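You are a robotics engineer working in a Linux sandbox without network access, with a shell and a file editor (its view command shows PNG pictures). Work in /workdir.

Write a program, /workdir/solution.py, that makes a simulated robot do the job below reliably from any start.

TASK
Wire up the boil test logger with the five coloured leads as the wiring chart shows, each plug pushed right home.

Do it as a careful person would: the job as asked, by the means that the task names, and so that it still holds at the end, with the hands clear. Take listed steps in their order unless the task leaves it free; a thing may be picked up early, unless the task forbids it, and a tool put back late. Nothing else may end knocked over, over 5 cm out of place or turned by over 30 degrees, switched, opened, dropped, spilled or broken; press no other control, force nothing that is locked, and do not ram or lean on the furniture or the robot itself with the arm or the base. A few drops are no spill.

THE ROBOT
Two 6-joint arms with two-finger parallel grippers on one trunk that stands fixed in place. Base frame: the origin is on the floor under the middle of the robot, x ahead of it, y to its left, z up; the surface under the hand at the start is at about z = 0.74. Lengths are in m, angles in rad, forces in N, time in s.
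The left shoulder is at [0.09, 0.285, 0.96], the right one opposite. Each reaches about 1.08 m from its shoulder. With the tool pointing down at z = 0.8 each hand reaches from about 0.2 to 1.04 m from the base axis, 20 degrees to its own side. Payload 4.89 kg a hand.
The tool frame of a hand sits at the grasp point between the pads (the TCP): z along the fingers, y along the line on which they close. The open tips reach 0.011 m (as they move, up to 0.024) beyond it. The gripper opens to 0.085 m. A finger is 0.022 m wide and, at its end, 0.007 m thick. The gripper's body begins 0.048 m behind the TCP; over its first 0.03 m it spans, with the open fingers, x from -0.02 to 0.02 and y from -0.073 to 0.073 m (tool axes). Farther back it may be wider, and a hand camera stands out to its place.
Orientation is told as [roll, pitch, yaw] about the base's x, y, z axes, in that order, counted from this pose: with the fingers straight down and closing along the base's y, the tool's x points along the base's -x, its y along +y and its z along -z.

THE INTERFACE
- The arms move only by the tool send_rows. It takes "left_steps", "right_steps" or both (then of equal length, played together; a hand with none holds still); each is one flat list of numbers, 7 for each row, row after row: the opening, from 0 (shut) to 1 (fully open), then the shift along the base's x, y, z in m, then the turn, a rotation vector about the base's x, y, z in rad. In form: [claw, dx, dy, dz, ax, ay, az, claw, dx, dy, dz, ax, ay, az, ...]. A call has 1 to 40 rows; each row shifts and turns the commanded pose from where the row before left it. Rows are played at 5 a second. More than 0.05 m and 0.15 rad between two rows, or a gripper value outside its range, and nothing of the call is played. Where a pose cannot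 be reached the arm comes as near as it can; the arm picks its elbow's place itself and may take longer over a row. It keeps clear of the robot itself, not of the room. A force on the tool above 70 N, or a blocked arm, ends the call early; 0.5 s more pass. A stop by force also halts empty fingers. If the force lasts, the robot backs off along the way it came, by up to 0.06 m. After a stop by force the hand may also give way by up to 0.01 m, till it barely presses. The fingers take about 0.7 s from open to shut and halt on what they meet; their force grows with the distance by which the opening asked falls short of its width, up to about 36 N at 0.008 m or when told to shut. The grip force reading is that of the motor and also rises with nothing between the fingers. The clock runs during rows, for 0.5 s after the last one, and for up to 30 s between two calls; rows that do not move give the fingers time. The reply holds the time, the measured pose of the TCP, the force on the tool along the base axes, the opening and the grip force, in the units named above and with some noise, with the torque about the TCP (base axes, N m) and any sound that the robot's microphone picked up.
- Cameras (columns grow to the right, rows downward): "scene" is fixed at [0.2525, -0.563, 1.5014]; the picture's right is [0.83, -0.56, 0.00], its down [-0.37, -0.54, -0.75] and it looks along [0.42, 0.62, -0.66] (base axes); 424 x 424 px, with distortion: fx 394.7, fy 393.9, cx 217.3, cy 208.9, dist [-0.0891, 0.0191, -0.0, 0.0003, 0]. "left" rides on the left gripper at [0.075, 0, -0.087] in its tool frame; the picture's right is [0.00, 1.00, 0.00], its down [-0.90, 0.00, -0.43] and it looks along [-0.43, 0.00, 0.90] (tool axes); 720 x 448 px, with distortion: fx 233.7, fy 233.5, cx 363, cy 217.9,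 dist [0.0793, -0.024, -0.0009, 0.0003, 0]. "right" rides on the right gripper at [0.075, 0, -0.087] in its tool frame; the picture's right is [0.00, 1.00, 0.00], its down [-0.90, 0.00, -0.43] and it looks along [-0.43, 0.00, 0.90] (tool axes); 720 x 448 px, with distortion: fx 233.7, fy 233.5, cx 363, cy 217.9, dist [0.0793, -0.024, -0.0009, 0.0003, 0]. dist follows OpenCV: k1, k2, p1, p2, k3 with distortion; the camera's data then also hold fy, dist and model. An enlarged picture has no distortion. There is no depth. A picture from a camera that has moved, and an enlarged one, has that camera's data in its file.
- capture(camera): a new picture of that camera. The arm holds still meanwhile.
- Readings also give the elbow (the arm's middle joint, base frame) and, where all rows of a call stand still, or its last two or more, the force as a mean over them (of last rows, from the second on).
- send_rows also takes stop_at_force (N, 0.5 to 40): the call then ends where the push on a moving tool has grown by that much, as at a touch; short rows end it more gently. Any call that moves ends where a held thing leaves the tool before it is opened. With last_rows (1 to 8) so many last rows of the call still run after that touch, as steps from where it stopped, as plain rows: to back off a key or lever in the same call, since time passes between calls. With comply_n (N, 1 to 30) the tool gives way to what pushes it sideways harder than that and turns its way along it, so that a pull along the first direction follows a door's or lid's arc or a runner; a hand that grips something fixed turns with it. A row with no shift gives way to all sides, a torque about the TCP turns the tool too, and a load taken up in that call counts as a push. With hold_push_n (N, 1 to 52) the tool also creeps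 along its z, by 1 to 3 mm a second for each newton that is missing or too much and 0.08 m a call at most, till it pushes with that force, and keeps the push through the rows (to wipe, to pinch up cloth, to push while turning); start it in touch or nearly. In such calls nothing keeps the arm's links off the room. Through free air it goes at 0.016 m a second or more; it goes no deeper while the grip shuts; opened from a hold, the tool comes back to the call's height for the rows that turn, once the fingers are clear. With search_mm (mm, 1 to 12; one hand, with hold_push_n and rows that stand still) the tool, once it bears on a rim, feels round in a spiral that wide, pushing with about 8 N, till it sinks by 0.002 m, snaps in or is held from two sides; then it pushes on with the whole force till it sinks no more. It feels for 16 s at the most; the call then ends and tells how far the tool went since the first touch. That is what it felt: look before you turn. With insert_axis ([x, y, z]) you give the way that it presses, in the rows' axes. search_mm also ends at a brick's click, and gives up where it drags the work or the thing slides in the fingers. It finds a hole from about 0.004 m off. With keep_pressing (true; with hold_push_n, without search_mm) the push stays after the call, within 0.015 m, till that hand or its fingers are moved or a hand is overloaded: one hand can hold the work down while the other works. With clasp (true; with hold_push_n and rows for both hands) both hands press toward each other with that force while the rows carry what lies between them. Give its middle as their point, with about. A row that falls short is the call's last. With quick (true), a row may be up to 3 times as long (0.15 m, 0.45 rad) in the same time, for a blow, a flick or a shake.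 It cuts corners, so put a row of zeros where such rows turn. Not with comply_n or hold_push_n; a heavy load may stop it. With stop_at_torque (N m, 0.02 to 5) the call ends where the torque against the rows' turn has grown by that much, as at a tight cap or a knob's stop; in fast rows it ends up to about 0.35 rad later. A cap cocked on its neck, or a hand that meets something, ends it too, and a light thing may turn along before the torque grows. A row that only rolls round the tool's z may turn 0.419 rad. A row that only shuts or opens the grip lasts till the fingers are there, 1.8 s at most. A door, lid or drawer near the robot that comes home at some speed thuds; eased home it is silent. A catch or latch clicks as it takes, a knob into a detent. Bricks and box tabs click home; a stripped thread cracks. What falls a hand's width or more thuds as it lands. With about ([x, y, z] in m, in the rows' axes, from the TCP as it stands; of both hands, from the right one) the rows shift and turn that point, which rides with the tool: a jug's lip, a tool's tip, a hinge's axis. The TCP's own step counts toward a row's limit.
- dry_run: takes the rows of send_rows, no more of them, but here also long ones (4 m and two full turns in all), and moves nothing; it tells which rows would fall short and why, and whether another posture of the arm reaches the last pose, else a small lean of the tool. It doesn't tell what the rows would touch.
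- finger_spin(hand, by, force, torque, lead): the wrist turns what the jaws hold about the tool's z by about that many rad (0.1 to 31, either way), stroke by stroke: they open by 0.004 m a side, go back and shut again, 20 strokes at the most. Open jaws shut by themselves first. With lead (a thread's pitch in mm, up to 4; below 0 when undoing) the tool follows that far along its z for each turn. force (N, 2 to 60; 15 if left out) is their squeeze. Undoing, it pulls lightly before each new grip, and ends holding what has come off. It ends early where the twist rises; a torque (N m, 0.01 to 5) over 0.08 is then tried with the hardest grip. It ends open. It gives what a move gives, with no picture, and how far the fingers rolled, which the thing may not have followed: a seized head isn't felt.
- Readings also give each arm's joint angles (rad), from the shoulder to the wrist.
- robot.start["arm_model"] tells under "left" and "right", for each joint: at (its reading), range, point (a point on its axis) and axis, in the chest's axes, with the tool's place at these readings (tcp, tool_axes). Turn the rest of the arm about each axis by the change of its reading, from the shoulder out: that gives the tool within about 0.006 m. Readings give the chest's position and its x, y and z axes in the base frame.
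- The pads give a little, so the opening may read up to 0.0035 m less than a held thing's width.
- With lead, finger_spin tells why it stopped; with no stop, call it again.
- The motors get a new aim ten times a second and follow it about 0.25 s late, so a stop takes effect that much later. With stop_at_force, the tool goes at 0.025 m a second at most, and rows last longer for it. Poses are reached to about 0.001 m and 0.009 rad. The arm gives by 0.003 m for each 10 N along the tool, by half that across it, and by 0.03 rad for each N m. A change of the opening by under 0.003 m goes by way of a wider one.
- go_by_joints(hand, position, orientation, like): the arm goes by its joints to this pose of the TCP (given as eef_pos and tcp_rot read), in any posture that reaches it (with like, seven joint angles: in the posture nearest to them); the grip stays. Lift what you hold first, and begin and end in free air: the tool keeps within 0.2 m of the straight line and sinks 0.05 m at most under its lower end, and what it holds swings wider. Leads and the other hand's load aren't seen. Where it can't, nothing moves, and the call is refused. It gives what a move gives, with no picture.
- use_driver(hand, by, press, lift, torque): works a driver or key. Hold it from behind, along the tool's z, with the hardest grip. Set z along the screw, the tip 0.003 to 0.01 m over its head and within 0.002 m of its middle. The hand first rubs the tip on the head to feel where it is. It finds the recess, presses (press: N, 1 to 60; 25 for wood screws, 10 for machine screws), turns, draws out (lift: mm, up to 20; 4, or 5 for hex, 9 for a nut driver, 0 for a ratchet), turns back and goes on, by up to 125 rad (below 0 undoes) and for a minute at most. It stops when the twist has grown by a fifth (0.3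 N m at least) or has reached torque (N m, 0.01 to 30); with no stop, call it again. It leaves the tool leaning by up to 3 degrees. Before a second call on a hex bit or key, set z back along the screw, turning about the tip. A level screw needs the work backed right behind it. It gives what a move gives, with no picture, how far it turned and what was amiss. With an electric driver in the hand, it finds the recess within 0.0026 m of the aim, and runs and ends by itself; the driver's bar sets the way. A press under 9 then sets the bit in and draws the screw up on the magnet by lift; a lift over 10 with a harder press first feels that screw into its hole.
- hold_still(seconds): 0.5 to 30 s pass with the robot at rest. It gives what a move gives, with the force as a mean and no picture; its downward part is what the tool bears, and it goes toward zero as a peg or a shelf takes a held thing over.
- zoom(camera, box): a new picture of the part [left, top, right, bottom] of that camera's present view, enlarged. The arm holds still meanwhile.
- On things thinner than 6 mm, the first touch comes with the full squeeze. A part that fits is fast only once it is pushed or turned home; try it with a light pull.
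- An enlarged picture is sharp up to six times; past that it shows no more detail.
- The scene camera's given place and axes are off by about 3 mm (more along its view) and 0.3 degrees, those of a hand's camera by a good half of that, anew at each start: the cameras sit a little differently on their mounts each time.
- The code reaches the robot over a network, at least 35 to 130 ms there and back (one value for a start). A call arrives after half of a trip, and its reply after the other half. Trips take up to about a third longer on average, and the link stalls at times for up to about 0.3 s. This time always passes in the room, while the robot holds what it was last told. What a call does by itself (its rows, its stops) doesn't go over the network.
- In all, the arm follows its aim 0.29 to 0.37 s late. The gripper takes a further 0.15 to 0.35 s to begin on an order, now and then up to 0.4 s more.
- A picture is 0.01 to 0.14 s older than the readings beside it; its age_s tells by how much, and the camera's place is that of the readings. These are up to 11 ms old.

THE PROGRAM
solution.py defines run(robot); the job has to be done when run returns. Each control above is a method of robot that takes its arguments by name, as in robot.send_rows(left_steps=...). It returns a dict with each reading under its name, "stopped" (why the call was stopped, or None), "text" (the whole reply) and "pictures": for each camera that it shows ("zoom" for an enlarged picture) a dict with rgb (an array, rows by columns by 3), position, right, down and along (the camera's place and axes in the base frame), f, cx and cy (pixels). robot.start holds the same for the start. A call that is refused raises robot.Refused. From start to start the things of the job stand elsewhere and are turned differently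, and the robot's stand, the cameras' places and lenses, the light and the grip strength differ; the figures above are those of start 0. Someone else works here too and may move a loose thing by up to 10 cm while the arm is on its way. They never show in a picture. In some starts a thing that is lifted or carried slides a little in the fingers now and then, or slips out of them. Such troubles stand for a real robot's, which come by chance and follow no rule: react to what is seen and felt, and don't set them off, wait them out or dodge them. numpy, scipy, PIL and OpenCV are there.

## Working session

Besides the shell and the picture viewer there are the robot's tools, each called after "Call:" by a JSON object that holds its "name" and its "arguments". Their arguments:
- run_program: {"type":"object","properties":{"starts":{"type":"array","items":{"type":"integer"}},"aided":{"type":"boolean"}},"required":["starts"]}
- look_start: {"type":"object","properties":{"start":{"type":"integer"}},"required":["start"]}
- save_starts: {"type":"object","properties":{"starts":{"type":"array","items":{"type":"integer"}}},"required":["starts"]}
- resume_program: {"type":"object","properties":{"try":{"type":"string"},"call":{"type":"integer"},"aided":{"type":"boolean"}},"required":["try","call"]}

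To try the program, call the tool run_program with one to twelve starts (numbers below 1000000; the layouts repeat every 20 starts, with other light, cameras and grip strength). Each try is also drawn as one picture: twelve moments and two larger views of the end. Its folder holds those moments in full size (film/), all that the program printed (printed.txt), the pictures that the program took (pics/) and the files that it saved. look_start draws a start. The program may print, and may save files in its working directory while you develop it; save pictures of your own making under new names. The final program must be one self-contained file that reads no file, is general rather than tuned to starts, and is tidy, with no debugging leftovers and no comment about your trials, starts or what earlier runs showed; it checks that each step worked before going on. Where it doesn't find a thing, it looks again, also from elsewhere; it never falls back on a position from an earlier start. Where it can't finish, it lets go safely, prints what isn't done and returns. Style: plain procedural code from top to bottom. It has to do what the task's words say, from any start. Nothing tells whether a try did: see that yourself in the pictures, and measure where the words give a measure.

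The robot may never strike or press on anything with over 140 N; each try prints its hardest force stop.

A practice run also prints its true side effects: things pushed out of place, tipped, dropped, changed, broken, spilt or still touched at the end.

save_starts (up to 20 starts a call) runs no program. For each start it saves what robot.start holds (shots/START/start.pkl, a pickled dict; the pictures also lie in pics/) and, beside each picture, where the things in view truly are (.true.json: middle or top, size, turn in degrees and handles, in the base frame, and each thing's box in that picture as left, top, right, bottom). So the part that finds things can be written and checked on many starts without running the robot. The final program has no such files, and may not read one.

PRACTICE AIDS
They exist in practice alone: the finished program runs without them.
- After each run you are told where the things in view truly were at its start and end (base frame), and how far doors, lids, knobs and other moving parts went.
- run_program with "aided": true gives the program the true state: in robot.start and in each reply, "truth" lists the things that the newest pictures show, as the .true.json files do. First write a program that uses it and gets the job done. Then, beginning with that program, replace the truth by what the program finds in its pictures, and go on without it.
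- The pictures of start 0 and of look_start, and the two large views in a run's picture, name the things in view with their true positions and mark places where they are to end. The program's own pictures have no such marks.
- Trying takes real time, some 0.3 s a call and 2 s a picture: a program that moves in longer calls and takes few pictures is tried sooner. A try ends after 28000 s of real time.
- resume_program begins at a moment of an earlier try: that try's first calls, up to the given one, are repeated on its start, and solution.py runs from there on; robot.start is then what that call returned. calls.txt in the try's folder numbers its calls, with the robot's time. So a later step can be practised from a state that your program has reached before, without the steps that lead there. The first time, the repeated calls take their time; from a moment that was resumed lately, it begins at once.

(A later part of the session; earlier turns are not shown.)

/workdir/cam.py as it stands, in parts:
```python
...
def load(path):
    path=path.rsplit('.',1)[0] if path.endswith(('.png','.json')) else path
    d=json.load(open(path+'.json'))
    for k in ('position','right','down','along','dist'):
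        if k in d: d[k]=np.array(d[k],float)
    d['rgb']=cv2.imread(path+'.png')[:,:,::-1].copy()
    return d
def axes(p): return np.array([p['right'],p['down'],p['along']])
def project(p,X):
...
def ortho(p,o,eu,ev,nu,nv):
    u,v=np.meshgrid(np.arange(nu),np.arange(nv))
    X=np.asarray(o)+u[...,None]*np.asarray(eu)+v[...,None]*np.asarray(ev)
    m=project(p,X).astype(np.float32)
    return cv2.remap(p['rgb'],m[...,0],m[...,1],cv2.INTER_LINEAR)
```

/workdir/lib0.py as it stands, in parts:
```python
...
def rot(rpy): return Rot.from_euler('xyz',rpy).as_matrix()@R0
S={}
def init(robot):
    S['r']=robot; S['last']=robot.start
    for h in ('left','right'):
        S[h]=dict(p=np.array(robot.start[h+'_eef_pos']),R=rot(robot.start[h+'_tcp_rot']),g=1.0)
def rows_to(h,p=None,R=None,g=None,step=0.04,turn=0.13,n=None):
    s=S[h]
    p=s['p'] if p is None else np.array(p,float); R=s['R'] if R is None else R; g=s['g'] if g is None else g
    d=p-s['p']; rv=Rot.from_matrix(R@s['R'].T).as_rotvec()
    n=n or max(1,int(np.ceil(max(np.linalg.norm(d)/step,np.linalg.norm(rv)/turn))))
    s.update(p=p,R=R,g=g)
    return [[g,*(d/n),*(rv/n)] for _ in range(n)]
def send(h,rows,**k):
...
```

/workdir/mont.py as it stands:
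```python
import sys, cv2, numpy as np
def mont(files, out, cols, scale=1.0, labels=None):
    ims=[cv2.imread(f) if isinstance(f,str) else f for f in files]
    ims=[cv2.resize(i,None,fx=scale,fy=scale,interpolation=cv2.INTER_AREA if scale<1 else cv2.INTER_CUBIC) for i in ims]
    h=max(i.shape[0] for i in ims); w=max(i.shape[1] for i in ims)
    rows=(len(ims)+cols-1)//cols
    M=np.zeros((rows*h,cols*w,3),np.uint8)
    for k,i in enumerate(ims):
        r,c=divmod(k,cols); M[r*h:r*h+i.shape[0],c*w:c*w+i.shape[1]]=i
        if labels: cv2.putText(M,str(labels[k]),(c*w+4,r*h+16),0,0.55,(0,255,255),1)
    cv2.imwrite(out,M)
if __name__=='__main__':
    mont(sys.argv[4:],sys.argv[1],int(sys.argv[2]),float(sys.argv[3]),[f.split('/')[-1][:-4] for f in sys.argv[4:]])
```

View /workdir/v/a.png

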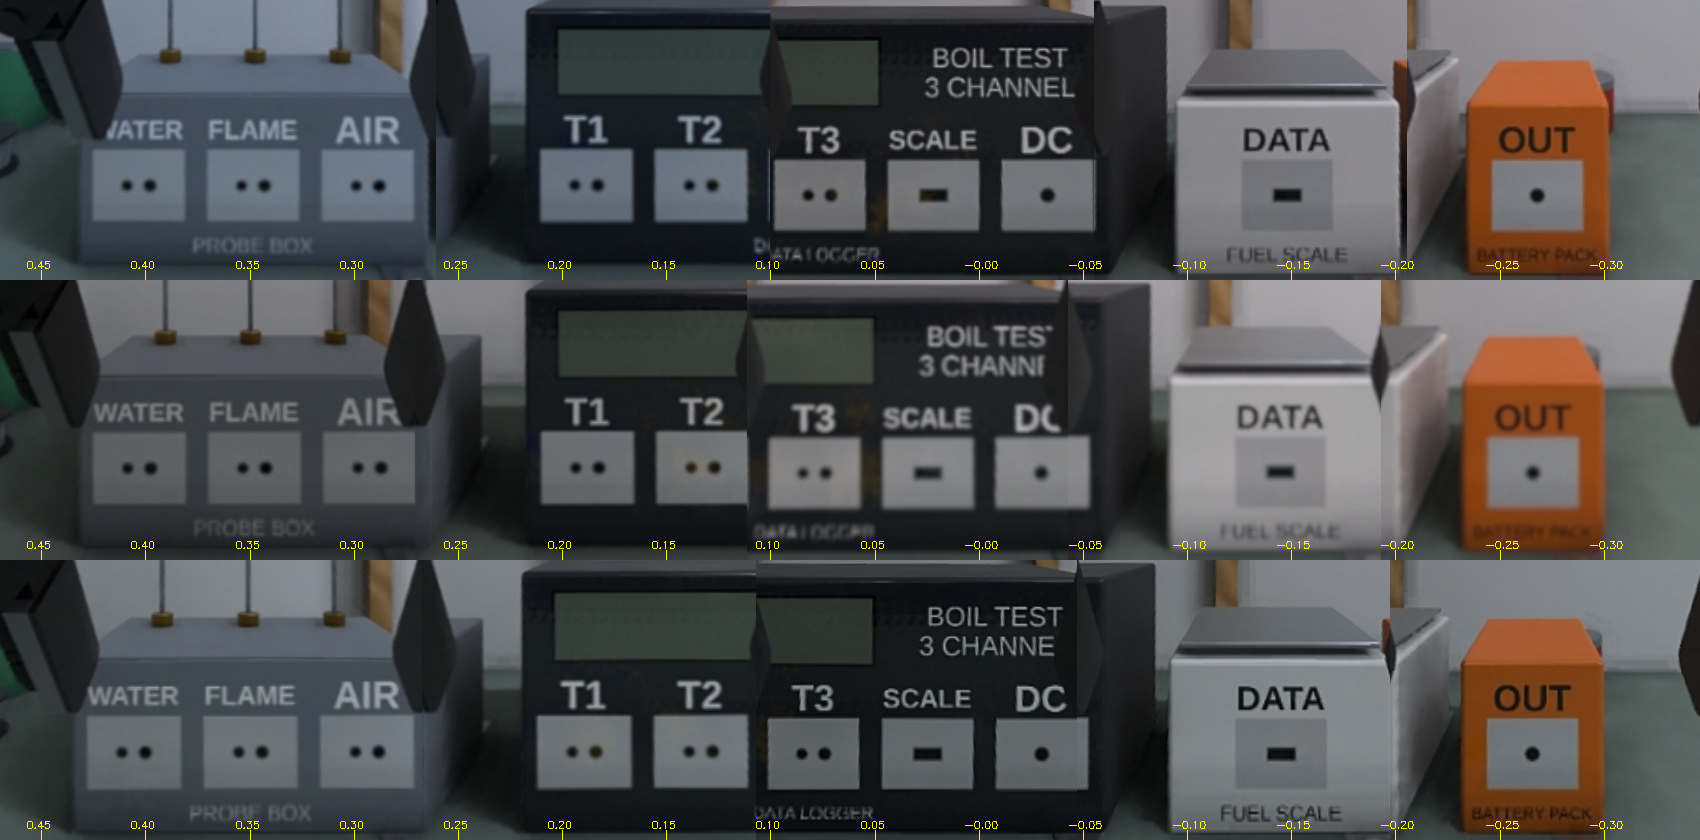

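```bash
cd /workdir; cat >> lib0.py <<'E'
def still(h,n=2,g=None,**k):
    if g is not None: S[h]['g']=g
    return send(h,[[S[h]['g'],0,0,0,0,0,0]]*n,**k)
def go(h,p=None,R=None,g=None,wait=3,**k):
    rows=rows_to(h,p,R,g,**k)
    return send(h,rows+[[S[h]['g'],0,0,0,0,0,0]]*wait)
def show(h,r,t=''):
    print(t,r['time_s'],'cmd',np.round(S[h]['p'],4),'pos',r[h+'_eef_pos'],'rot',r[h+'_tcp_rot'],'F',r[h+'_force'],'T',r[h+'_ft_torque'],'w',r[h+'_gripper_width'],r[h+'_gripper_force'],r['stopped'] or '')
def zoom_at(h,X,half=60):
    p0=dict(S['r'].start['pictures'][h]); r=S['last']
    R=rot(r[h+'_tcp_rot']); t=np.array(r[h+'_eef_pos'])
    p0.update(position=t+R@[0.075,0,-0.087],right=R@[0,1,0],down=R@[-0.9025,0,-0.4307],along=R@[-0.4307,0,0.9025])
    u,v=project(p0,X)
    return S['r'].zoom(camera=h,box=[int(u-half),int(v-half*0.622),int(u+half),int(v+half*0.622)])['pictures']['zoom']
E
(cat lib0.py; sed -n '/^def axes/,$p' cam.py; cat <<'E'
def run(robot):
    init(robot)
    go('left',[0.5,0.45,1.0])
    h='right'
    for X in ([0.654,-0.137,0.746],[0.604,-0.03,0.745],[0.66,0.1,0.746]):
        X=np.array(X)
        r=go(h,X+[0.03,0,0.06],rot([0,0.3,0])) if X[0]<0.62 else go(h,X+[0.01,0,0.06],rot([0,0.3,0]))
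        show(h,r)
        zoom_at(h,X,70)
        go(h,X+[-0.03,0,0.06],rot([0,0.0,0]))
        if X[1]>0: break
        r=go(h,X+[0,0,0.04],rot([0,-0.5,0])); zoom_at(h,X,70)
        go(h,X+[-0.03,0,0.07],rot([0,0.0,0]))
    go(h,[0.6,0.1,0.84],rot([0,-0.6,0]))
    X=np.array([0.654,-0.137,0.746])
    for X in ([0.654,-0.137,0.746],[0.604,-0.03,0.745]):
        go(h,np.array(X)+[0,0,0.045],rot([0,-0.7,1.4])); zoom_at(h,X,70)
    go(h,[0.6,0.0,0.84],rot([0,-0.6,0]))
    for p,rpy in (([0.66,0.03,0.84],[0,-0.6,0]),([0.68,0.0,0.82],[0,-0.3,0.5]),([0.68,0.06,0.82],[0,-0.3,-0.5]),([0.68,0.03,0.85],[0,-1.0,0]),([0.66,0.03,0.81],[0,-0.1,0]),([0.66,0.03,0.84],[0.5,-0.6,0]),([0.66,0.03,0.84],[-0.5,-0.6,0])):
        r=go(h,p,rot(rpy)); show(h,r); robot.capture(camera=h)
    r=still(h,3); show(h,r); robot.capture(camera=h)
E
) > solution.py
```

```text
(no output)
```

Call:
{"name": "run_program", "arguments": {"starts": [0]}}

```text
start 0: the program ran to its end; ended at 54 s after 38 calls; force stops 0; side effects: none; picture: runs/005_start0/film.png
truly, at the start (base frame, m): green lead middle [0.463, 0.368, 0.743]; green plug middle [0.586, 0.357, 0.746], turned -109.0 degrees; green plug middle [0.566, 0.301, 0.746], turned -109.0 degrees; blue lead middle [0.532, 0.269, 0.743]; blue plug middle [0.657, 0.249, 0.746], turned -120.0 degrees; blue plug middle [0.627, 0.197, 0.746], turned -120.0 degrees; yellow lead middle [0.567, 0.018, 0.744]; yellow plug middle [0.66, 0.1, 0.746], turned -64.0 degrees; yellow plug middle [0.686, 0.046, 0.746], turned -63.0 degrees; grey lead middle [0.489, -0.065, 0.743]; grey plug middle [0.604, -0.03, 0.745], turned -88.0 degrees; grey plug middle [0.608, -0.085, 0.745], turned -86.0 degrees; red lead middle [0.537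, -0.165, 0.743]; red plug middle [0.654, -0.137, 0.746], turned -91.0 degrees; red plug middle [0.653, -0.197, 0.746], turned -91.0 degrees
truly, at the end (base frame, m): green lead middle [0.463, 0.368, 0.743]; green plug middle [0.586, 0.357, 0.746], turned -109.0 degrees; green plug middle [0.566, 0.301, 0.746], turned -109.0 degrees; blue lead middle [0.532, 0.269, 0.743]; blue plug middle [0.657, 0.249, 0.746], turned -120.0 degrees; blue plug middle [0.627, 0.197, 0.746], turned -120.0 degrees; yellow lead middle [0.567, 0.018, 0.744]; yellow plug middle [0.66, 0.1, 0.746], turned -64.0 degrees; yellow plug middle [0.686, 0.046, 0.746], turned -63.0 degrees; grey lead middle [0.489, -0.065, 0.743]; grey plug middle [0.604, -0.03, 0.745], turned -88.0 degrees; grey plug middle [0.608, -0.085, 0.745], turned -86.0 degrees; red lead middle [0.537, -0.165, 0.743]; red plug middle [0.654, -0.137, 0.746], turned -91.0 degrees; red plug middle [0.653, -0.197, 0.746], turned -91.0 degrees; spool of solder middle [0.84, 0.55, 0.754], turned -138.0 degrees
 5.0 cmd [ 0.664 -0.137  0.806] pos [0.6647, -0.1342, 0.8056] rot [0.0, 0.302, 0.002] F [-1.0, 0.3, -0.7] T [-0.02, -0.01, 0.0] w 0.0852 0.1 
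 13.1 cmd [ 0.634 -0.03   0.805] pos [0.6343, -0.0294, 0.8039] rot [0.002, 0.297, 0.002] F [-0.5, -0.2, -0.1] T [-0.01, -0.02, -0.02] w 0.0852 0.1 
 21.5 cmd [0.67  0.1   0.806] pos [0.6701, 0.1017, 0.8042] rot [0.0, 0.299, 0.002] F [-0.8, 0.2, -0.7] T [0.03, 0.0, 0.01] w 0.0852 0.1 
 36.5 cmd [0.66 0.03 0.84] pos [0.6595, 0.0295, 0.8367] rot [0.002, -0.598, -0.004] F [0.7, -0.1, 0.2] T [0.01, 0.01, -0.03] w 0.0852 0.1 
 38.8 cmd [0.68 0.   0.82] pos [0.6802, 0.0005, 0.8174] rot [0.002, -0.3, 0.501] F [0.0, 0.4, -0.4] T [-0.04, -0.07, 0.01] w 0.0852 0.0 
 41.8 cmd [0.68 0.06 0.82] pos [0.68, 0.0604, 0.819] rot [0.003, -0.298, -0.496] F [-0.2, -0.6, 0.1] T [-0.02, -0.01, 0.01] w 0.0852 0.1 
 44.5 cmd [0.68 0.03 0.85] pos [0.6787, 0.0306, 0.8489] rot [0.0, -0.996, 0.0] F [0.6, -0.3, 0.4] T [0.03, 0.02, -0.01] w 0.0852 0.1 
 47.3 cmd [0.66 0.03 0.81] pos [0.6595, 0.0309, 0.809] rot [0.002, -0.103, -0.002] F [0.0, 0.3, 0.1] T [-0.02, -0.01, 0.0] w 0.0852 0.1 
 49.8 cmd [0.66 0.03 0.84] pos [0.6594, 0.0313, 0.8389] rot [0.499, -0.597, -0.004] F [0.2, -0.8, 0.3] T [0.02, -0.04, 0.04] w 0.0852 0.0 
 52.8 cmd [0.66 0.03 0.84] pos [0.6594, 0.0314, 0.8387] rot [-0.496, -0.601, -0.005] F [-0.1, 0.8, 0.0] T [-0.02, 0.0, 0.0] w 0.0852 0.0 
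 54.1 cmd [0.66 0.03 0.84] pos [0.6594, 0.0314, 0.8388] rot [-0.496, -0.601, -0.005] F [-0.8, 0.6, 0.1] T [0.0, 0.03, -0.02] w 0.0852 0.0
```

```bash
cd /workdir; python3 mont.py v/a.png 3 0.9 runs/005_start0/pics/*zoom.png $(ls runs/005_start0/pics/0[1-9]*right.png | head -2)
```

```text
(no output)
```

View /workdir/v/a.png

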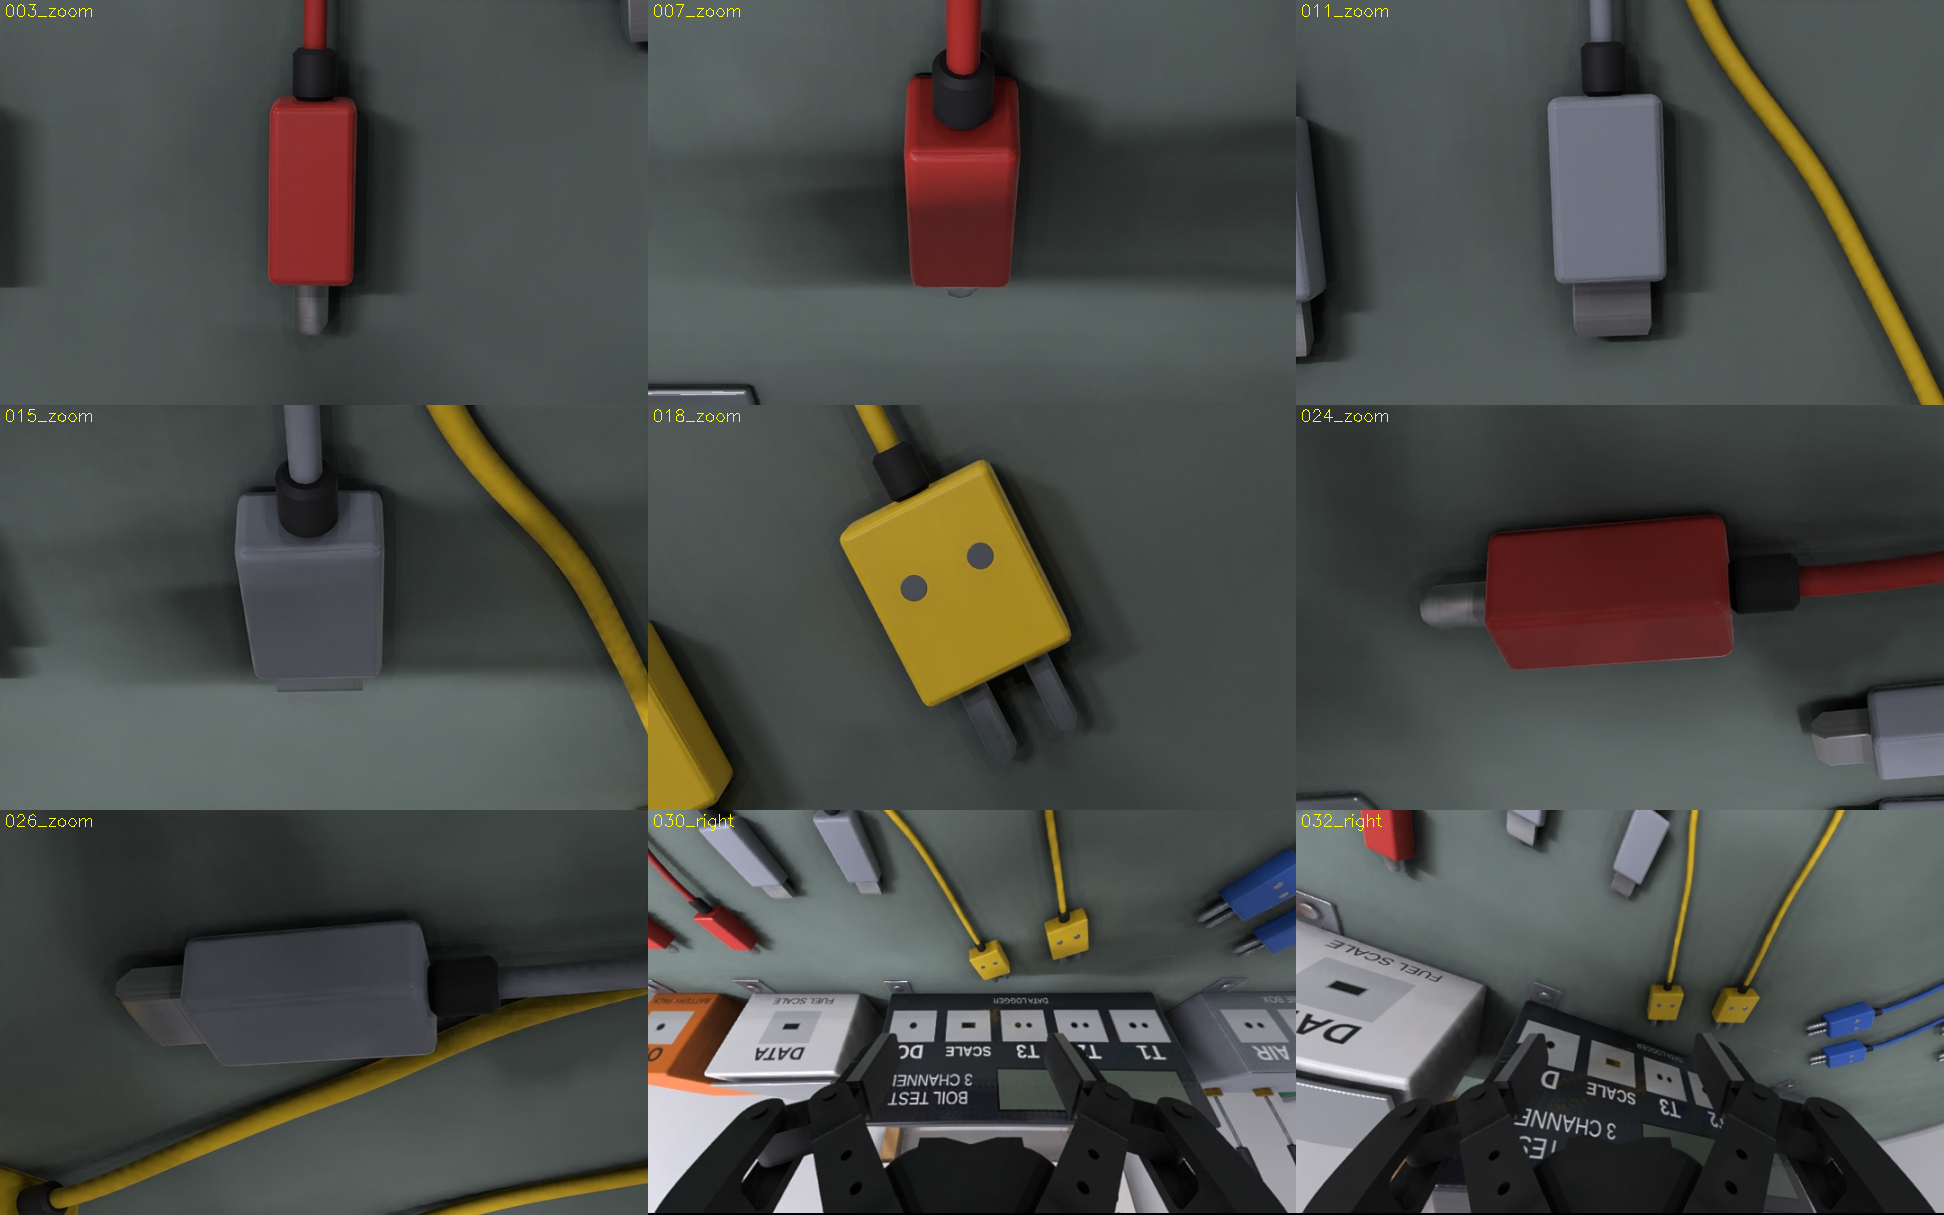

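```bash
cd /workdir; cat > t2.py <<'E'
from cam import *
from scipy.optimize import least_squares
from scipy.spatial.transform import Rotation as Rot
from scipy import ndimage as ni
SY=dict(WATER=.405,FLAME=.35,AIR=.295,T1=.19,T2=.135,T3=.08,SCALE=.025,DC=-.03,DATA=-.145,OUT=-.265)
def holes(p,c,n):
    res=0.0002; W,H=200,140
    o=c+np.array([0,W/2*res,H/2*res])
    uv=project(p,[o,o+[0,-W*res,0],o+[0,0,-H*res],o+[0,-W*res,-H*res]])
    if uv.min()<0 or uv[:,0].max()>719 or uv[:,1].max()>447: return None
    g=ortho(p,o,[0,-res,0],[0,0,-res],W,H).astype(float).mean(2)
    hi=np.percentile(g,60); lo=g[35:-35,40:-40].min()
    l,k=ni.label(g<(hi+lo)/2)
    out=[]
    for i,s in enumerate(ni.find_objects(l)):
        if s[0].start==0 or s[1].start==0 or s[0].stop==H or s[1].stop==W: continue
        m=l==i+1
        if m.sum()<200: continue
        m2=ni.binary_dilation(m,iterations=5); w=np.clip((hi-g)/(hi-lo)*2-0.5,0,1)*m2
        v,u=ni.center_of_mass(w); out.append((u,v,w.sum()*0.04))
    if len(out)!=n: return None
    out.sort()
    return [(project(p,o+[0,-u*res,-v*res]),a) for u,v,a in out]
fs=sorted(glob.glob('runs/005_start0/pics/0[1-9]*right.png'))
ps=[load(f) for f in fs]
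obs=[]
for i,p in enumerate(ps):
    for nme,y in SY.items():
        r=holes(p,np.array([.74,y,.777]),2 if y>.05 else 1)
        if r:
            for j,(uv,a) in enumerate(r): obs.append((i,(nme,j),uv,a))
keys=sorted({o[1] for o in obs if sum(q[1]==o[1] for q in obs)>2})
obs=[o for o in obs if o[1] in keys]
def fix(p,x):
    A=axes(p); q=dict(p); q['position']=p['position']+x[:3]@A
    B=Rot.from_rotvec(x[3:6]).as_matrix().T@A
    q['right'],q['down'],q['along']=B
    if len(x)>6: q['f']=p['f']*(1+x[6]); q['fy']=p['fy']*(1+x[6])
    return q
for n in (6,7):
    def res(x):
        P=x[n:].reshape(-1,3); qs=[fix(p,x[:n]) for p in ps]
        return np.concatenate([project(qs[i],P[keys.index(k)])-uv for i,k,uv,a in obs])
    x0=np.r_[np.zeros(n),np.ravel([[.74,SY[k[0]],.777] for k in keys])]
    s=least_squares(res,x0,x_scale=0.001,loss='soft_l1',f_scale=0.2)
    cov=np.linalg.inv(s.jac.T@s.jac)*np.mean(s.fun**2)
    print(np.round(s.x[:n]*1000,2),np.round(np.sqrt(np.diag(cov))[:n]*1000,2),np.sqrt(np.mean(s.fun**2)),len(obs))
    for k,P in zip(keys,s.x[n:].reshape(-1,3)): print(k,np.round(P,4),np.round(np.median([o[3] for o in obs if o[1]==k]),1),sum(o[1]==k for o in obs))
r=s.fun.reshape(-1,2)
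for i in range(len(ps)): print(i,np.round(np.mean([e for e,o in zip(r,obs) if o[0]==i],0),2),sum(o[0]==i for o in obs))
E
python3 t2.py
```

```text
[ 1.58  2.52 -2.05 -3.01  2.88  1.2 ] [0.41 0.34 0.35 1.23 1.81 0.9 ] 0.2693351497057044 52
('DATA', 0) [ 0.7398 -0.1449  0.7799] 72.9 5
('DC', 0) [ 0.7404 -0.0303  0.7798] 32.2 7
('SCALE', 0) [0.7407 0.0246 0.7797] 73.0 8
('T1', 0) [0.7411 0.1951 0.7799] 17.6 4
('T1', 1) [0.741  0.1841 0.7799] 24.9 4
('T2', 0) [0.741  0.1403 0.7797] 18.4 6
('T2', 1) [0.7409 0.1292 0.7797] 25.5 6
('T3', 0) [0.7408 0.0851 0.7799] 18.5 6
('T3', 1) [0.7408 0.0742 0.7798] 24.8 6
[ 1.6   2.61 -1.58 -2.95  2.64  1.19 -2.38] [0.41 0.38 0.96 1.25 1.83 0.93 4.54] 0.2717674277842429 52
('DATA', 0) [ 0.7396 -0.1448  0.78  ] 72.9 5
('DC', 0) [ 0.7404 -0.0303  0.7799] 32.2 7
('SCALE', 0) [0.7407 0.0246 0.7798] 73.0 8
('T1', 0) [0.7408 0.1947 0.7801] 17.6 4
('T1', 1) [0.7408 0.1838 0.7801] 24.9 4
('T2', 0) [0.7408 0.1401 0.7798] 18.4 6
('T2', 1) [0.7408 0.1291 0.7798] 25.5 6
('T3', 0) [0.7408 0.0851 0.7799] 18.5 6
('T3', 1) [0.7408 0.0741 0.7799] 24.8 6
0 [-0.03  0.13] 9
1 [-0.05  0.01] 3
2 [ 0.01 -0.26] 9
3 [ 0.01 -0.2 ] 9
4 [ 0.12 -0.32] 4
5 [0.03 0.05] 8
6 [-0.02  0.12] 5
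7 [-0.06  0.12] 5
```

```bash
cd /workdir; cat >> cam.py <<'E'
from scipy.spatial.transform import Rotation as Rot
def fix(p,x):
    x=np.asarray(x,float); A=axes(p); q=dict(p); q['position']=p['position']+x[:3]@A
    q['right'],q['down'],q['along']=Rot.from_rotvec(x[3:6]).as_matrix().T@A
    return q
E
cat > t3.py <<'E'
from cam import *
from mont import mont
x=np.array([1.58,2.52,-2.05,-3.01,2.88,1.2])/1000
ims=[]
for f,c,yaw,zs in (('003',[0.654,-0.137],-1,(0.753,0.7465)),('011',[0.604,-0.03],2,(0.75,0.747)),('018',[0.66,0.1],26,(0.753,0.7465))):
  for z in zs:
    p=fix(load(f'runs/005_start0/pics/{f}_zoom'),x); a=np.radians(yaw); e=np.array([np.cos(a),np.sin(a),0]); n=np.array([-e[1],e[0],0])
    o=ortho(p,np.r_[c,z]-0.035*e+0.017*n,e*1e-4,-n*1e-4,700,340)[:,:,::-1].copy()
    o=np.clip(o*1.5,0,255).astype(np.uint8)
    for u in range(0,700,50): cv2.line(o,(u,0),(u,340),(255,255,0) if u==350 else (90,90,0)); cv2.putText(o,str((u-350)//10),(u+2,335),0,0.4,(255,255,255))
    for v in range(20,340,50): cv2.line(o,(0,v),(700,v),(255,255,0) if v==170 else (90,90,0))
    ims.append(o)
mont(ims,'v/a.png',2)
E
python3 t3.py
```

```text
(no output)
```

View /workdir/v/a.png

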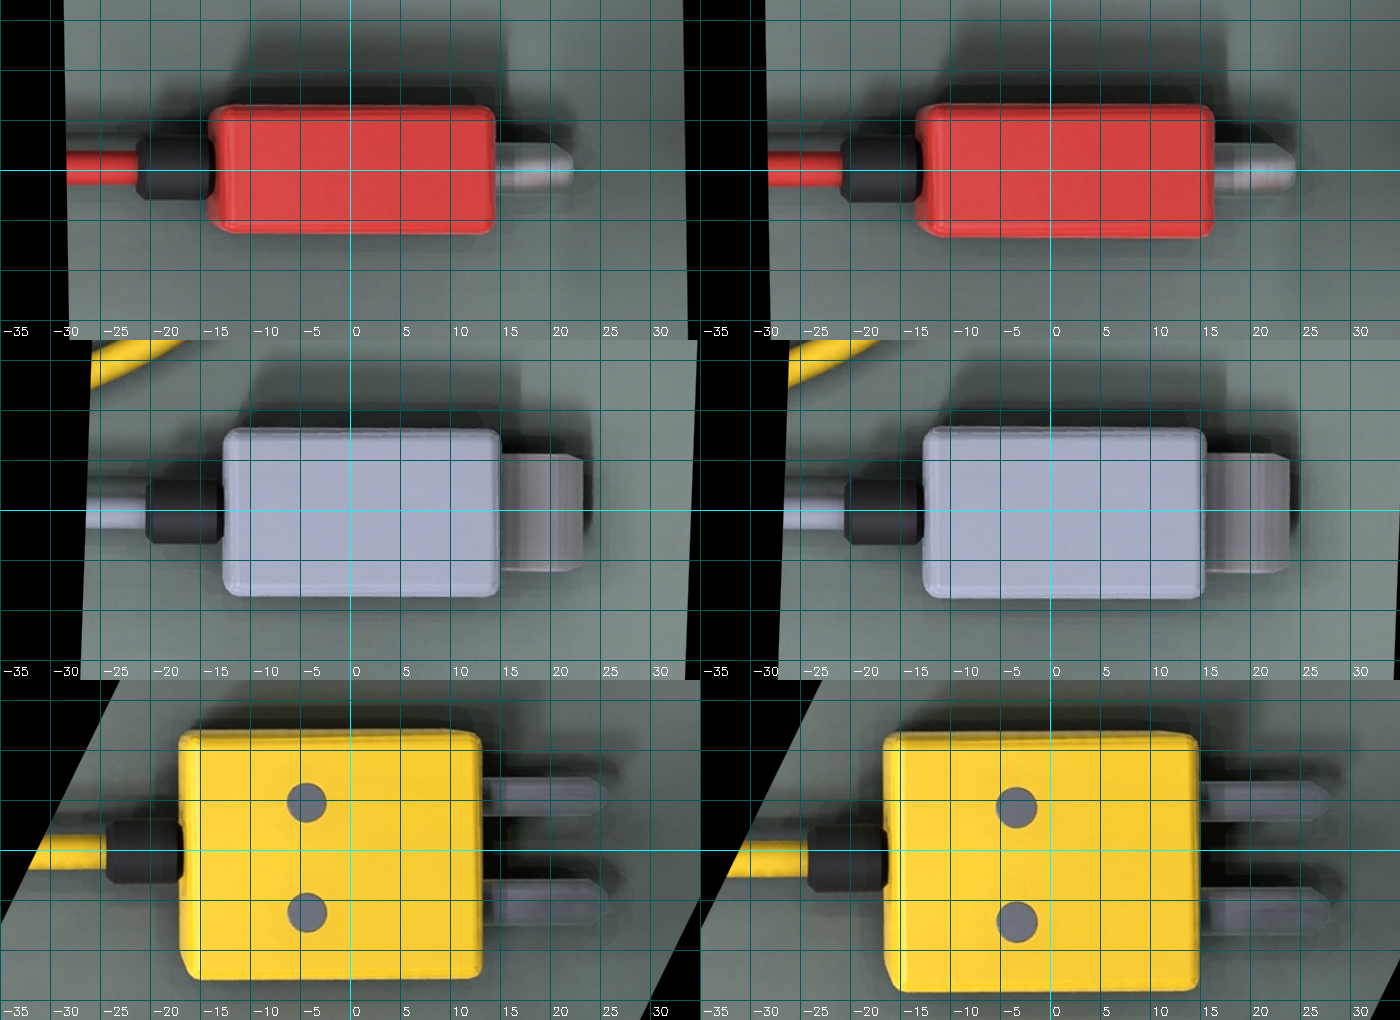

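```bash
cd /workdir; cat >> lib0.py <<'E'
def sync(h):
    r=S['last']; S[h]['p']=np.array(r[h+'_eef_pos']); S[h]['R']=rot(r[h+'_tcp_rot'])
def exact(h,p,R,g=None,n=3,verbose=False):
    for i in range(n):
        sync(h)
        if i and np.linalg.norm(S[h]['p']-p)<0.0002 and Rot.from_matrix(R@S[h]['R'].T).magnitude()<0.003: break
        r=go(h,p,R,g,wait=2)
        if verbose: show(h,r,'  exact')
    return r
E
(cat lib0.py; sed -n '/^def axes/,/^from scipy/p' cam.py; cat <<'E'
def run(robot):
    init(robot)
    go('left',[0.5,0.45,1.0])
    h='right'
    for w in (0.085,0.045,0.035,0.025,0.013,0.0):
        exact(h,np.array([0.6,-0.35,0.771]),rot([0,0,0]),w/0.085,verbose=w==0.085)
        still(h,3)
        r=send(h,[[w/0.085,0,0,-0.001,0,0,0]]*25,stop_at_force=3); show(h,r,f'touch {w}')
        sync(h); go(h,S[h]['p']+[0,0,0.01],wait=0)
    P=0.25
    for c,sock in (([0.654,-0.137],-0.03),([0.653,-0.197],-0.265)):
        R=rot([0,-P,np.radians(-1)]); 
        tip=np.array([c[0]-0.004,c[1],0.7415+0.011*np.sin(P)])
        t=tip-R@[0,0,0.0235]
        go(h,t+[0,0,0.05],R,0.035/0.085,wait=0)
        r=exact(h,t+[0,0,0.02],R,verbose=True)
        r=exact(h,t,R,verbose=True)
        robot.capture(camera=h)
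        r=still(h,6,0.0); show(h,r,'grip')
        dz=r[h+'_eef_pos'][2]-0.7465; dx=c[0]+0.023-r[h+'_eef_pos'][0]
        sync(h); r=go(h,S[h]['p']+[0,0,0.035]); show(h,r,'lift')
        robot.capture(camera=h); zoom_at(h,S[h]['p']+[0.008,0,-0.016],70)
        R=rot([0,-P,0])
        t=np.array([0.74-dx-0.006,sock,0.78+dz])
        r=exact(h,t,R,verbose=True,n=4)
        robot.capture(camera=h); zoom_at(h,S[h]['p']+[0.015,0,-0.016],70)
        for i in range(24):
            r=send(h,[[0,0.001,0,0,0,0,0]]+[[0]*7]*2); show(h,r,'in')
            if 'ound' in r['text'] or 'lick' in r['text']: print(r['text'][:300], [k for k in r])
            if r[h+'_force'][0]<-22 or r['stopped']: break
        zoom_at(h,S[h]['p']+[0.015,0,-0.016],70)
        sync(h); r=go(h,S[h]['p']); show(h,r)
        r=still(h,5,0.03/0.085); show(h,r,'open')
        zoom_at(h,S[h]['p']+[0.015,0,-0.016],70)
        go(h,S[h]['p']+[-0.01,0,0.05]); robot.capture(camera=h)
E
) > solution.py
```

```text
(no output)
```

Call:
{"name": "run_program", "arguments": {"starts": [0]}}

```text
start 0: the program ran to its end; ended at 168 s after 130 calls; force stops 0; side effects: none; picture: runs/006_start0/film.png
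truly, at the start (base frame, m): green lead middle [0.463, 0.368, 0.743]; green plug middle [0.586, 0.357, 0.746], turned -109.0 degrees; green plug middle [0.566, 0.301, 0.746], turned -109.0 degrees; blue lead middle [0.532, 0.269, 0.743]; blue plug middle [0.657, 0.249, 0.746], turned -120.0 degrees; blue plug middle [0.627, 0.197, 0.746], turned -120.0 degrees; yellow lead middle [0.567, 0.018, 0.744]; yellow plug middle [0.66, 0.1, 0.746], turned -64.0 degrees; yellow plug middle [0.686, 0.046, 0.746], turned -63.0 degrees; grey lead middle [0.489, -0.065, 0.743]; grey plug middle [0.604, -0.03, 0.745], turned -88.0 degrees; grey plug middle [0.608, -0.085, 0.745], turned -86.0 degrees; red lead middle [0.537, -0.165, 0.743]; red plug middle [0.654, -0.137, 0.746], turned -91.0 degrees; red plug middle [0.653, -0.197, 0.746], turned -91.0 degrees
truly, at the end (base frame, m): green lead middle [0.463, 0.368, 0.743]; green plug middle [0.586, 0.357, 0.746], turned -109.0 degrees; green plug middle [0.566, 0.301, 0.746], turned -109.0 degrees; blue lead middle [0.532, 0.269, 0.743]; blue plug middle [0.657, 0.249, 0.746], turned -120.0 degrees; blue plug middle [0.627, 0.197, 0.746], turned -120.0 degrees; yellow lead middle [0.567, 0.018, 0.744]; yellow plug middle [0.66, 0.1, 0.746], turned -64.0 degrees; yellow plug middle [0.686, 0.046, 0.746], turned -63.0 degrees; grey lead middle [0.489, -0.065, 0.743]; grey plug middle [0.604, -0.03, 0.745], turned -89.0 degrees; grey plug middle [0.608, -0.085, 0.745], turned -86.0 degrees; red lead middle [0.626, -0.148, 0.76]; red plug middle [0.727, -0.03, 0.78], turned -90.0 degrees; red plug middle [0.727, -0.265, 0.78], turned -90.0 degrees; tin of split pins middle [0.945, -0.3, 0.766], turned -104.0 degrees
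-0.04, 0.03, -0.07] w 0.0129 35.8 
in 145.7 cmd [ 0.7005 -0.265   0.8005] pos [0.7075, -0.2651, 0.8001] rot [-0.003, -0.248, 0.002] F [-3.9, -2.0, 0.3] T [-0.02, 0.04, -0.04] w 0.0129 36.0 
in 147.0 cmd [ 0.7005 -0.265   0.8005] pos [0.7088, -0.2652, 0.8003] rot [-0.005, -0.244, 0.0] F [-5.6, -2.6, 0.3] T [-0.05, 0.05, -0.05] w 0.0129 35.9 
in 148.3 cmd [ 0.7005 -0.265   0.8005] pos [0.7095, -0.2649, 0.8002] rot [-0.005, -0.246, 0.0] F [-7.7, -3.3, 3.1] T [-0.05, 0.03, -0.1] w 0.0129 35.1 
in 149.6 cmd [ 0.7005 -0.265   0.8005] pos [0.7095, -0.2649, 0.8002] rot [-0.005, -0.246, 0.0] F [-8.2, -2.4, 3.1] T [-0.04, 0.05, -0.11] w 0.0129 35.7 
in 150.9 cmd [ 0.7005 -0.265   0.8005] pos [0.7099, -0.2649, 0.8003] rot [-0.005, -0.242, 0.0] F [-8.1, -2.2, 1.3] T [-0.04, 0.08, -0.07] w 0.0129 35.9 
in 152.2 cmd [ 0.7005 -0.265   0.8005] pos [0.7108, -0.2647, 0.8003] rot [-0.005, -0.242, 0.0] F [-10.1, -3.5, 3.7] T [-0.05, 0.08, -0.12] w 0.0129 35.9 
in 153.4 cmd [ 0.7005 -0.265   0.8005] pos [0.7125, -0.2649, 0.8] rot [-0.005, -0.246, 0.0] F [-8.0, -3.4, 2.7] T [-0.06, 0.02, -0.13] w 0.0129 35.9 
in 154.7 cmd [ 0.7005 -0.265   0.8005] pos [0.7138, -0.2649, 0.8001] rot [-0.005, -0.246, 0.0] F [-8.1, -3.1, 4.6] T [-0.06, 0.07, -0.09] w 0.0129 35.5 
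in 156.0 cmd [ 0.7005 -0.265   0.8005] pos [0.7143, -0.2649, 0.8002] rot [-0.005, -0.246, 0.0] F [-8.3, -3.1, 4.1] T [-0.06, 0.03, -0.09] w 0.0129 36.0 
in 157.3 cmd [ 0.7005 -0.265   0.8005] pos [0.7147, -0.2649, 0.8003] rot [-0.005, -0.241, 0.0] F [-13.3, -4.0, 4.9] T [-0.09, 0.17, -0.1] w 0.0129 35.7 
in 158.6 cmd [ 0.7005 -0.265   0.8005] pos [0.7147, -0.2648, 0.8003] rot [-0.007, -0.243, -0.001] F [-13.4, -3.7, 5.3] T [-0.05, 0.22, -0.07] w 0.0129 35.4 
in 159.9 cmd [ 0.7005 -0.265   0.8005] pos [0.7147, -0.2648, 0.8003] rot [-0.005, -0.241, -0.002] F [-16.4, -3.7, 5.3] T [-0.03, 0.16, -0.06] w 0.0129 36.0 
in 161.2 cmd [ 0.7005 -0.265   0.8005] pos [0.7148, -0.2649, 0.8004] rot [-0.005, -0.241, -0.002] F [-18.9, -2.0, 6.0] T [-0.05, 0.21, -0.06] w 0.0129 35.5 
in 162.5 cmd [ 0.7005 -0.265   0.8005] pos [0.7148, -0.2648, 0.8004] rot [-0.005, -0.237, -0.002] F [-23.8, -2.8, 6.6] T [-0.05, 0.27, -0.03] w 0.0129 35.8 
 164.1 cmd [ 0.7148 -0.2648  0.8004] pos [0.7148, -0.2648, 0.8004] rot [-0.005, -0.237, -0.002] F [-23.7, -2.2, 6.0] T [-0.05, 0.28, -0.06] w 0.0129 35.5 
open 166.6 cmd [ 0.7148 -0.2648  0.8004] pos [0.7147, -0.2647, 0.7993] rot [-0.005, -0.239, -0.002] F [0.5, 0.0, -0.8] T [-0.01, 0.0, -0.01] w 0.03 0.1
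```

```bash
cd /workdir; head -62 runs/006_start0/printed.txt | cut -c1-190 | sed 's/cmd \[[^]]*\] //' ; ls runs/006_start0/pics/*.png | xargs -n1 basename | xargs; python3 mont.py v/a.png 3 0.8 $(ls runs/006_start0/pics/*.png | tail -n +4 | head -8) $(ls runs/006_start0/pics/*.png | tail -1)
```

```text
  exact 5.4 pos [0.5996, -0.3487, 0.7706] rot [0.0, 0.0, 0.0] F [-0.9, 0.0, -0.3] T [-0.02, -0.01, -0.03] w 0.0852 0.1 
  exact 6.7 pos [0.6001, -0.35, 0.7705] rot [0.0, 0.0, 0.0] F [0.9, 0.3, 0.1] T [0.02, -0.02, 0.0] w 0.0852 0.2 
  exact 8.0 pos [0.6001, -0.3499, 0.7705] rot [0.0, 0.0, 0.0] F [0.4, -0.6, 0.4] T [-0.02, -0.02, 0.02] w 0.0852 0.0 
STOP stopped in row 24 (right hand): the force on the tool changed by as much as was asked; the commanded pose now lies on the row's line, as far along as the tool got
touch 0.085 14.6 pos [0.5996, -0.3508, 0.7506] rot [0.0, 0.0, 0.0] F [0.4, 0.7, 0.6] T [0.0, 0.0, -0.01] w 0.0852 0.8 stopped in row 24 (right hand): the force 
STOP stopped in row 13 (right hand): the force on the tool changed by as much as was asked; the commanded pose now lies on the row's line, as far along as the tool got
touch 0.045 23.8 pos [0.6002, -0.3496, 0.7618] rot [0.0, 0.0, 0.0] F [0.3, -0.1, -0.4] T [-0.02, 0.0, 0.04] w 0.0452 0.0 stopped in row 13 (right hand): the for
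STOP stopped in row 11 (right hand): the force on the tool changed by as much as was asked; the commanded pose now lies on the row's line, as far along as the tool got
touch 0.035 32.9 pos [0.6003, -0.3499, 0.7629] rot [0.0, 0.0, 0.0] F [0.6, -0.5, 0.3] T [-0.01, -0.01, 0.02] w 0.0349 0.1 stopped in row 11 (right hand): the fo
STOP stopped in row 9 (right hand): the force on the tool changed by as much as was asked; the commanded pose now lies on the row's line, as far along as the tool got
touch 0.025 41.4 pos [0.5996, -0.3504, 0.7639] rot [0.0, 0.0, 0.0] F [-0.1, 0.2, 0.6] T [-0.01, 0.02, 0.02] w 0.025 0.0 stopped in row 9 (right hand): the force
STOP stopped in row 9 (right hand): the force on the tool changed by as much as was asked; the commanded pose now lies on the row's line, as far along as the tool got
touch 0.013 49.9 pos [0.6002, -0.3504, 0.7642] rot [0.003, 0.004, 0.0] F [-0.3, -0.6, 1.0] T [-0.01, -0.01, 0.01] w 0.0133 0.0 stopped in row 9 (right hand): th
STOP stopped in row 10 (right hand): the force on the tool changed by as much as was asked; the commanded pose now lies on the row's line, as far along as the tool got
touch 0.0 58.5 pos [0.5992, -0.35, 0.7639] rot [0.005, 0.005, 0.0] F [0.1, 0.3, -0.1] T [-0.02, 0.02, -0.02] w 0.0 26.9 stopped in row 10 (right hand): the forc
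  exact 62.5 pos [0.6435, -0.1377, 0.787] rot [0.002, -0.245, -0.012] F [0.0, -0.7, 0.8] T [0.01, -0.03, -0.03] w 0.035 0.1 
  exact 63.8 pos [0.6441, -0.1368, 0.7872] rot [0.004, -0.257, -0.023] F [-0.1, 0.1, 0.1] T [0.02, 0.0, 0.01] w 0.035 0.1 
  exact 65.1 pos [0.6441, -0.1368, 0.7872] rot [-0.004, -0.251, -0.011] F [0.2, -0.2, -0.1] T [0.01, -0.03, 0.01] w 0.035 0.0 
  exact 66.4 pos [0.6439, -0.1373, 0.7676] rot [0.002, -0.244, -0.021] F [0.7, -0.9, -0.2] T [-0.01, -0.02, 0.02] w 0.035 0.1 
  exact 67.7 pos [0.6444, -0.1365, 0.7674] rot [-0.004, -0.251, -0.019] F [0.7, -0.1, 0.5] T [0.0, 0.02, -0.01] w 0.035 0.1 
  exact 69.0 pos [0.6438, -0.137, 0.7669] rot [0.005, -0.257, -0.014] F [0.9, 0.5, -0.4] T [0.01, 0.01, -0.02] w 0.035 0.0 
grip 71.6 pos [0.6438, -0.137, 0.7669] rot [0.005, -0.257, -0.014] F [-1.1, -0.5, 0.3] T [-0.03, -0.03, 0.04] w 0.013 36.0 
lift 73.0 pos [0.6448, -0.1373, 0.8023] rot [0.004, -0.249, -0.012] F [0.5, 0.2, 0.4] T [0.01, -0.01, -0.01] w 0.013 35.3 
  exact 75.0 pos [0.7009, -0.0287, 0.8007] rot [-0.005, -0.253, -0.004] F [0.8, -0.4, 0.5] T [-0.01, 0.01, 0.03] w 0.013 36.5 
  exact 76.3 pos [0.7011, -0.0304, 0.7997] rot [0.007, -0.251, 0.002] F [0.2, 0.5, -0.1] T [0.03, 0.02, 0.03] w 0.013 35.6 
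  exact 77.6 pos [0.7007, -0.0308, 0.8007] rot [0.0, -0.246, -0.004] F [-0.2, 0.3, -0.4] T [-0.03, 0.0, 0.03] w 0.013 35.6 
  exact 78.9 pos [0.7004, -0.0294, 0.7997] rot [-0.005, -0.253, 0.005] F [-0.5, -0.4, 1.4] T [-0.01, 0.01, 0.01] w 0.013 35.9 
in 80.3 pos [0.7014, -0.0304, 0.7995] rot [-0.005, -0.253, 0.005] F [0.1, 0.8, -0.7] T [0.0, 0.02, -0.02] w 0.013 36.2 
in 81.6 pos [0.7027, -0.0299, 0.7994] rot [-0.005, -0.253, 0.005] F [-0.5, -0.4, -0.6] T [0.02, -0.03, -0.02] w 0.013 36.1 
in 82.9 pos [0.7035, -0.0305, 0.7996] rot [-0.005, -0.253, 0.005] F [-0.4, -0.4, -0.3] T [-0.01, -0.01, 0.03] w 0.013 36.1 
in 84.2 pos [0.7035, -0.0305, 0.7996] rot [-0.005, -0.253, 0.005] F [-0.2, -1.4, -0.3] T [-0.01, 0.01, 0.0] w 0.013 35.6 
in 85.6 pos [0.705, -0.0302, 0.7994] rot [-0.005, -0.253, 0.005] F [-0.2, 0.5, 1.1] T [0.01, -0.03, 0.01] w 0.013 35.6 
in 86.9 pos [0.7058, -0.0307, 0.7997] rot [-0.005, -0.253, 0.005] F [0.8, 0.3, -0.4] T [0.02, 0.03, 0.0] w 0.013 36.0 
in 88.2 pos [0.7064, -0.0301, 0.7993] rot [-0.005, -0.253, 0.005] F [0.3, 0.1, -0.7] T [0.0, 0.02, 0.02] w 0.013 35.1 
in 89.5 pos [0.7082, -0.0301, 0.8001] rot [-0.005, -0.253, 0.007] F [-2.2, 1.5, 1.5] T [0.0, -0.02, 0.03] w 0.013 36.2 
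in 90.8 pos [0.7082, -0.0301, 0.8001] rot [-0.005, -0.253, 0.007] F [-2.7, 0.6, 1.3] T [0.04, -0.03, 0.04] w 0.013 35.5 
in 92.0 pos [0.7088, -0.03, 0.8002] rot [-0.003, -0.253, 0.009] F [-2.5, 2.4, 3.1] T [0.07, -0.02, 0.09] w 0.013 35.9 
in 93.3 pos [0.7095, -0.0299, 0.8002] rot [-0.005, -0.253, 0.007] F [-5.9, 1.7, 2.9] T [0.03, 0.01, 0.08] w 0.013 36.3 
in 94.6 pos [0.7095, -0.0299, 0.8002] rot [-0.005, -0.253, 0.007] F [-5.2, 0.8, 3.6] T [0.02, 0.0, 0.06] w 0.013 35.7 
in 95.9 pos [0.7108, -0.0302, 0.8002] rot [-0.005, -0.251, 0.007] F [-5.9, 1.2, 3.3] T [0.03, 0.04, 0.01] w 0.013 35.6 
in 97.2 pos [0.711, -0.0302, 0.8002] rot [-0.005, -0.251, 0.007] F [-8.0, 0.9, 3.2] T [-0.02, 0.03, -0.03] w 0.013 35.9 
in 98.5 pos [0.7121, -0.0301, 0.8002] rot [-0.007, -0.25, 0.005] F [-9.3, -1.3, 4.5] T [0.01, 0.07, -0.05] w 0.013 35.8 
in 99.8 pos [0.7126, -0.0301, 0.8003] rot [-0.007, -0.248, 0.005] F [-11.5, -0.5, 4.2] T [-0.04, 0.04, -0.03] w 0.013 35.5 
in 101.1 pos [0.7137, -0.03, 0.8001] rot [-0.007, -0.249, 0.005] F [-7.5, -0.5, 3.8] T [-0.01, 0.06, -0.02] w 0.013 35.5 
in 102.5 pos [0.7147, -0.0299, 0.8002] rot [-0.005, -0.249, 0.007] F [-7.4, -0.1, 4.0] T [-0.01, 0.06, -0.02] w 0.013 35.9 
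in 103.8 pos [0.7158, -0.03, 0.8001] rot [-0.003, -0.249, 0.007] F [-8.8, 1.5, 3.7] T [0.02, 0.06, 0.05] w 0.013 35.4 
in 105.0 pos [0.7163, -0.0299, 0.8001] rot [-0.007, -0.248, 0.005] F [-9.1, -1.0, 4.5] T [-0.03, 0.01, -0.04] w 0.013 35.9 
in 106.3 pos [0.7165, -0.0299, 0.8002] rot [-0.007, -0.248, 0.005] F [-15.3, -1.0, 6.8] T [-0.04, 0.08, -0.07] w 0.013 36.2 
in 107.6 pos [0.7165, -0.0298, 0.8003] rot [-0.007, -0.246, 0.005] F [-18.4, -1.3, 8.2] T [-0.04, 0.05, -0.08] w 0.013 35.9 
in 108.9 pos [0.7165, -0.0298, 0.8002] rot [-0.007, -0.246, 0.005] F [-19.0, -1.4, 8.0] T [-0.04, 0.09, -0.09] w 0.013 35.7 
in 110.2 pos [0.7167, -0.0298, 0.8003] rot [-0.007, -0.239, 0.007] F [-25.1, -1.7, 6.7] T [-0.05, 0.19, -0.07] w 0.013 35.7 
 111.8 pos [0.7167, -0.0298, 0.8003] rot [-0.007, -0.239, 0.007] F [-24.0, -1.0, 6.8] T [-0.05, 0.18, -0.1] w 0.013 35.6 
open 114.3 pos [0.7164, -0.0301, 0.7993] rot [-0.007, -0.241, 0.007] F [0.4, -0.1, -0.2] T [-0.02, -0.02, 0.0] w 0.03 0.1 
  exact 119.1 pos [0.644, -0.1951, 0.787] rot [0.004, -0.251, -0.017] F [-0.1, 0.6, -0.2] T [-0.03, 0.0, 0.0] w 0.0348 0.0 
  exact 120.4 pos [0.6431, -0.1966, 0.787] rot [-0.005, -0.246, -0.016] F [-0.5, 0.6, -0.6] T [0.02, 0.01, 0.01] w 0.0348 0.0 
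  exact 121.7 pos [0.6424, -0.1976, 0.7869] rot [0.004, -0.251, -0.026] F [0.2, 0.4, -0.4] T [-0.01, -0.05, -0.02] w 0.0348 0.0 
  exact 122.9 pos [0.6431, -0.1975, 0.7683] rot [-0.006, -0.248, -0.014] F [0.1, 0.1, 1.1] T [-0.06, 0.0, 0.02] w 0.0348 0.1 
  exact 124.2 pos [0.6437, -0.1968, 0.766] rot [0.004, -0.251, -0.016] F [0.3, 0.3, 0.4] T [-0.01, 0.02, -0.03] w 0.0348 0.2 
  exact 125.5 pos [0.6424, -0.1971, 0.767] rot [0.004, -0.251, -0.016] F [-0.5, -0.6, 0.5] T [-0.01, 0.03, 0.0] w 0.0348 0.0 
grip 128.1 pos [0.6425, -0.197, 0.767] rot [-0.005, -0.248, -0.014] F [-0.4, -0.2, 1.0] T [0.0, -0.02, 0.0] w 0.0133 35.4 
lift 129.6 pos [0.6424, -0.1971, 0.8012] rot [-0.003, -0.253, -0.014] F [-0.5, 0.1, 0.2] T [-0.02, -0.02, -0.04] w 0.0133 36.1 
  exact 131.4 pos [0.6998, -0.2651, 0.8016] rot [-0.003, -0.25, -0.005] F [-0.6, 0.1, -1.0] T [0.03, 0.02, -0.01] w 0.0133 35.4 
000_left.png 000_right.png 000_scene.png 056_right.png 060_right.png 061_zoom.png 067_right.png 068_zoom.png 099_zoom.png 102_zoom.png 105_right.png 114_right.png 118_right.png 119_zoom.png 124_right.png 125_zoom.png 151_zoom.png 154_zoom.png 156_right.png
```

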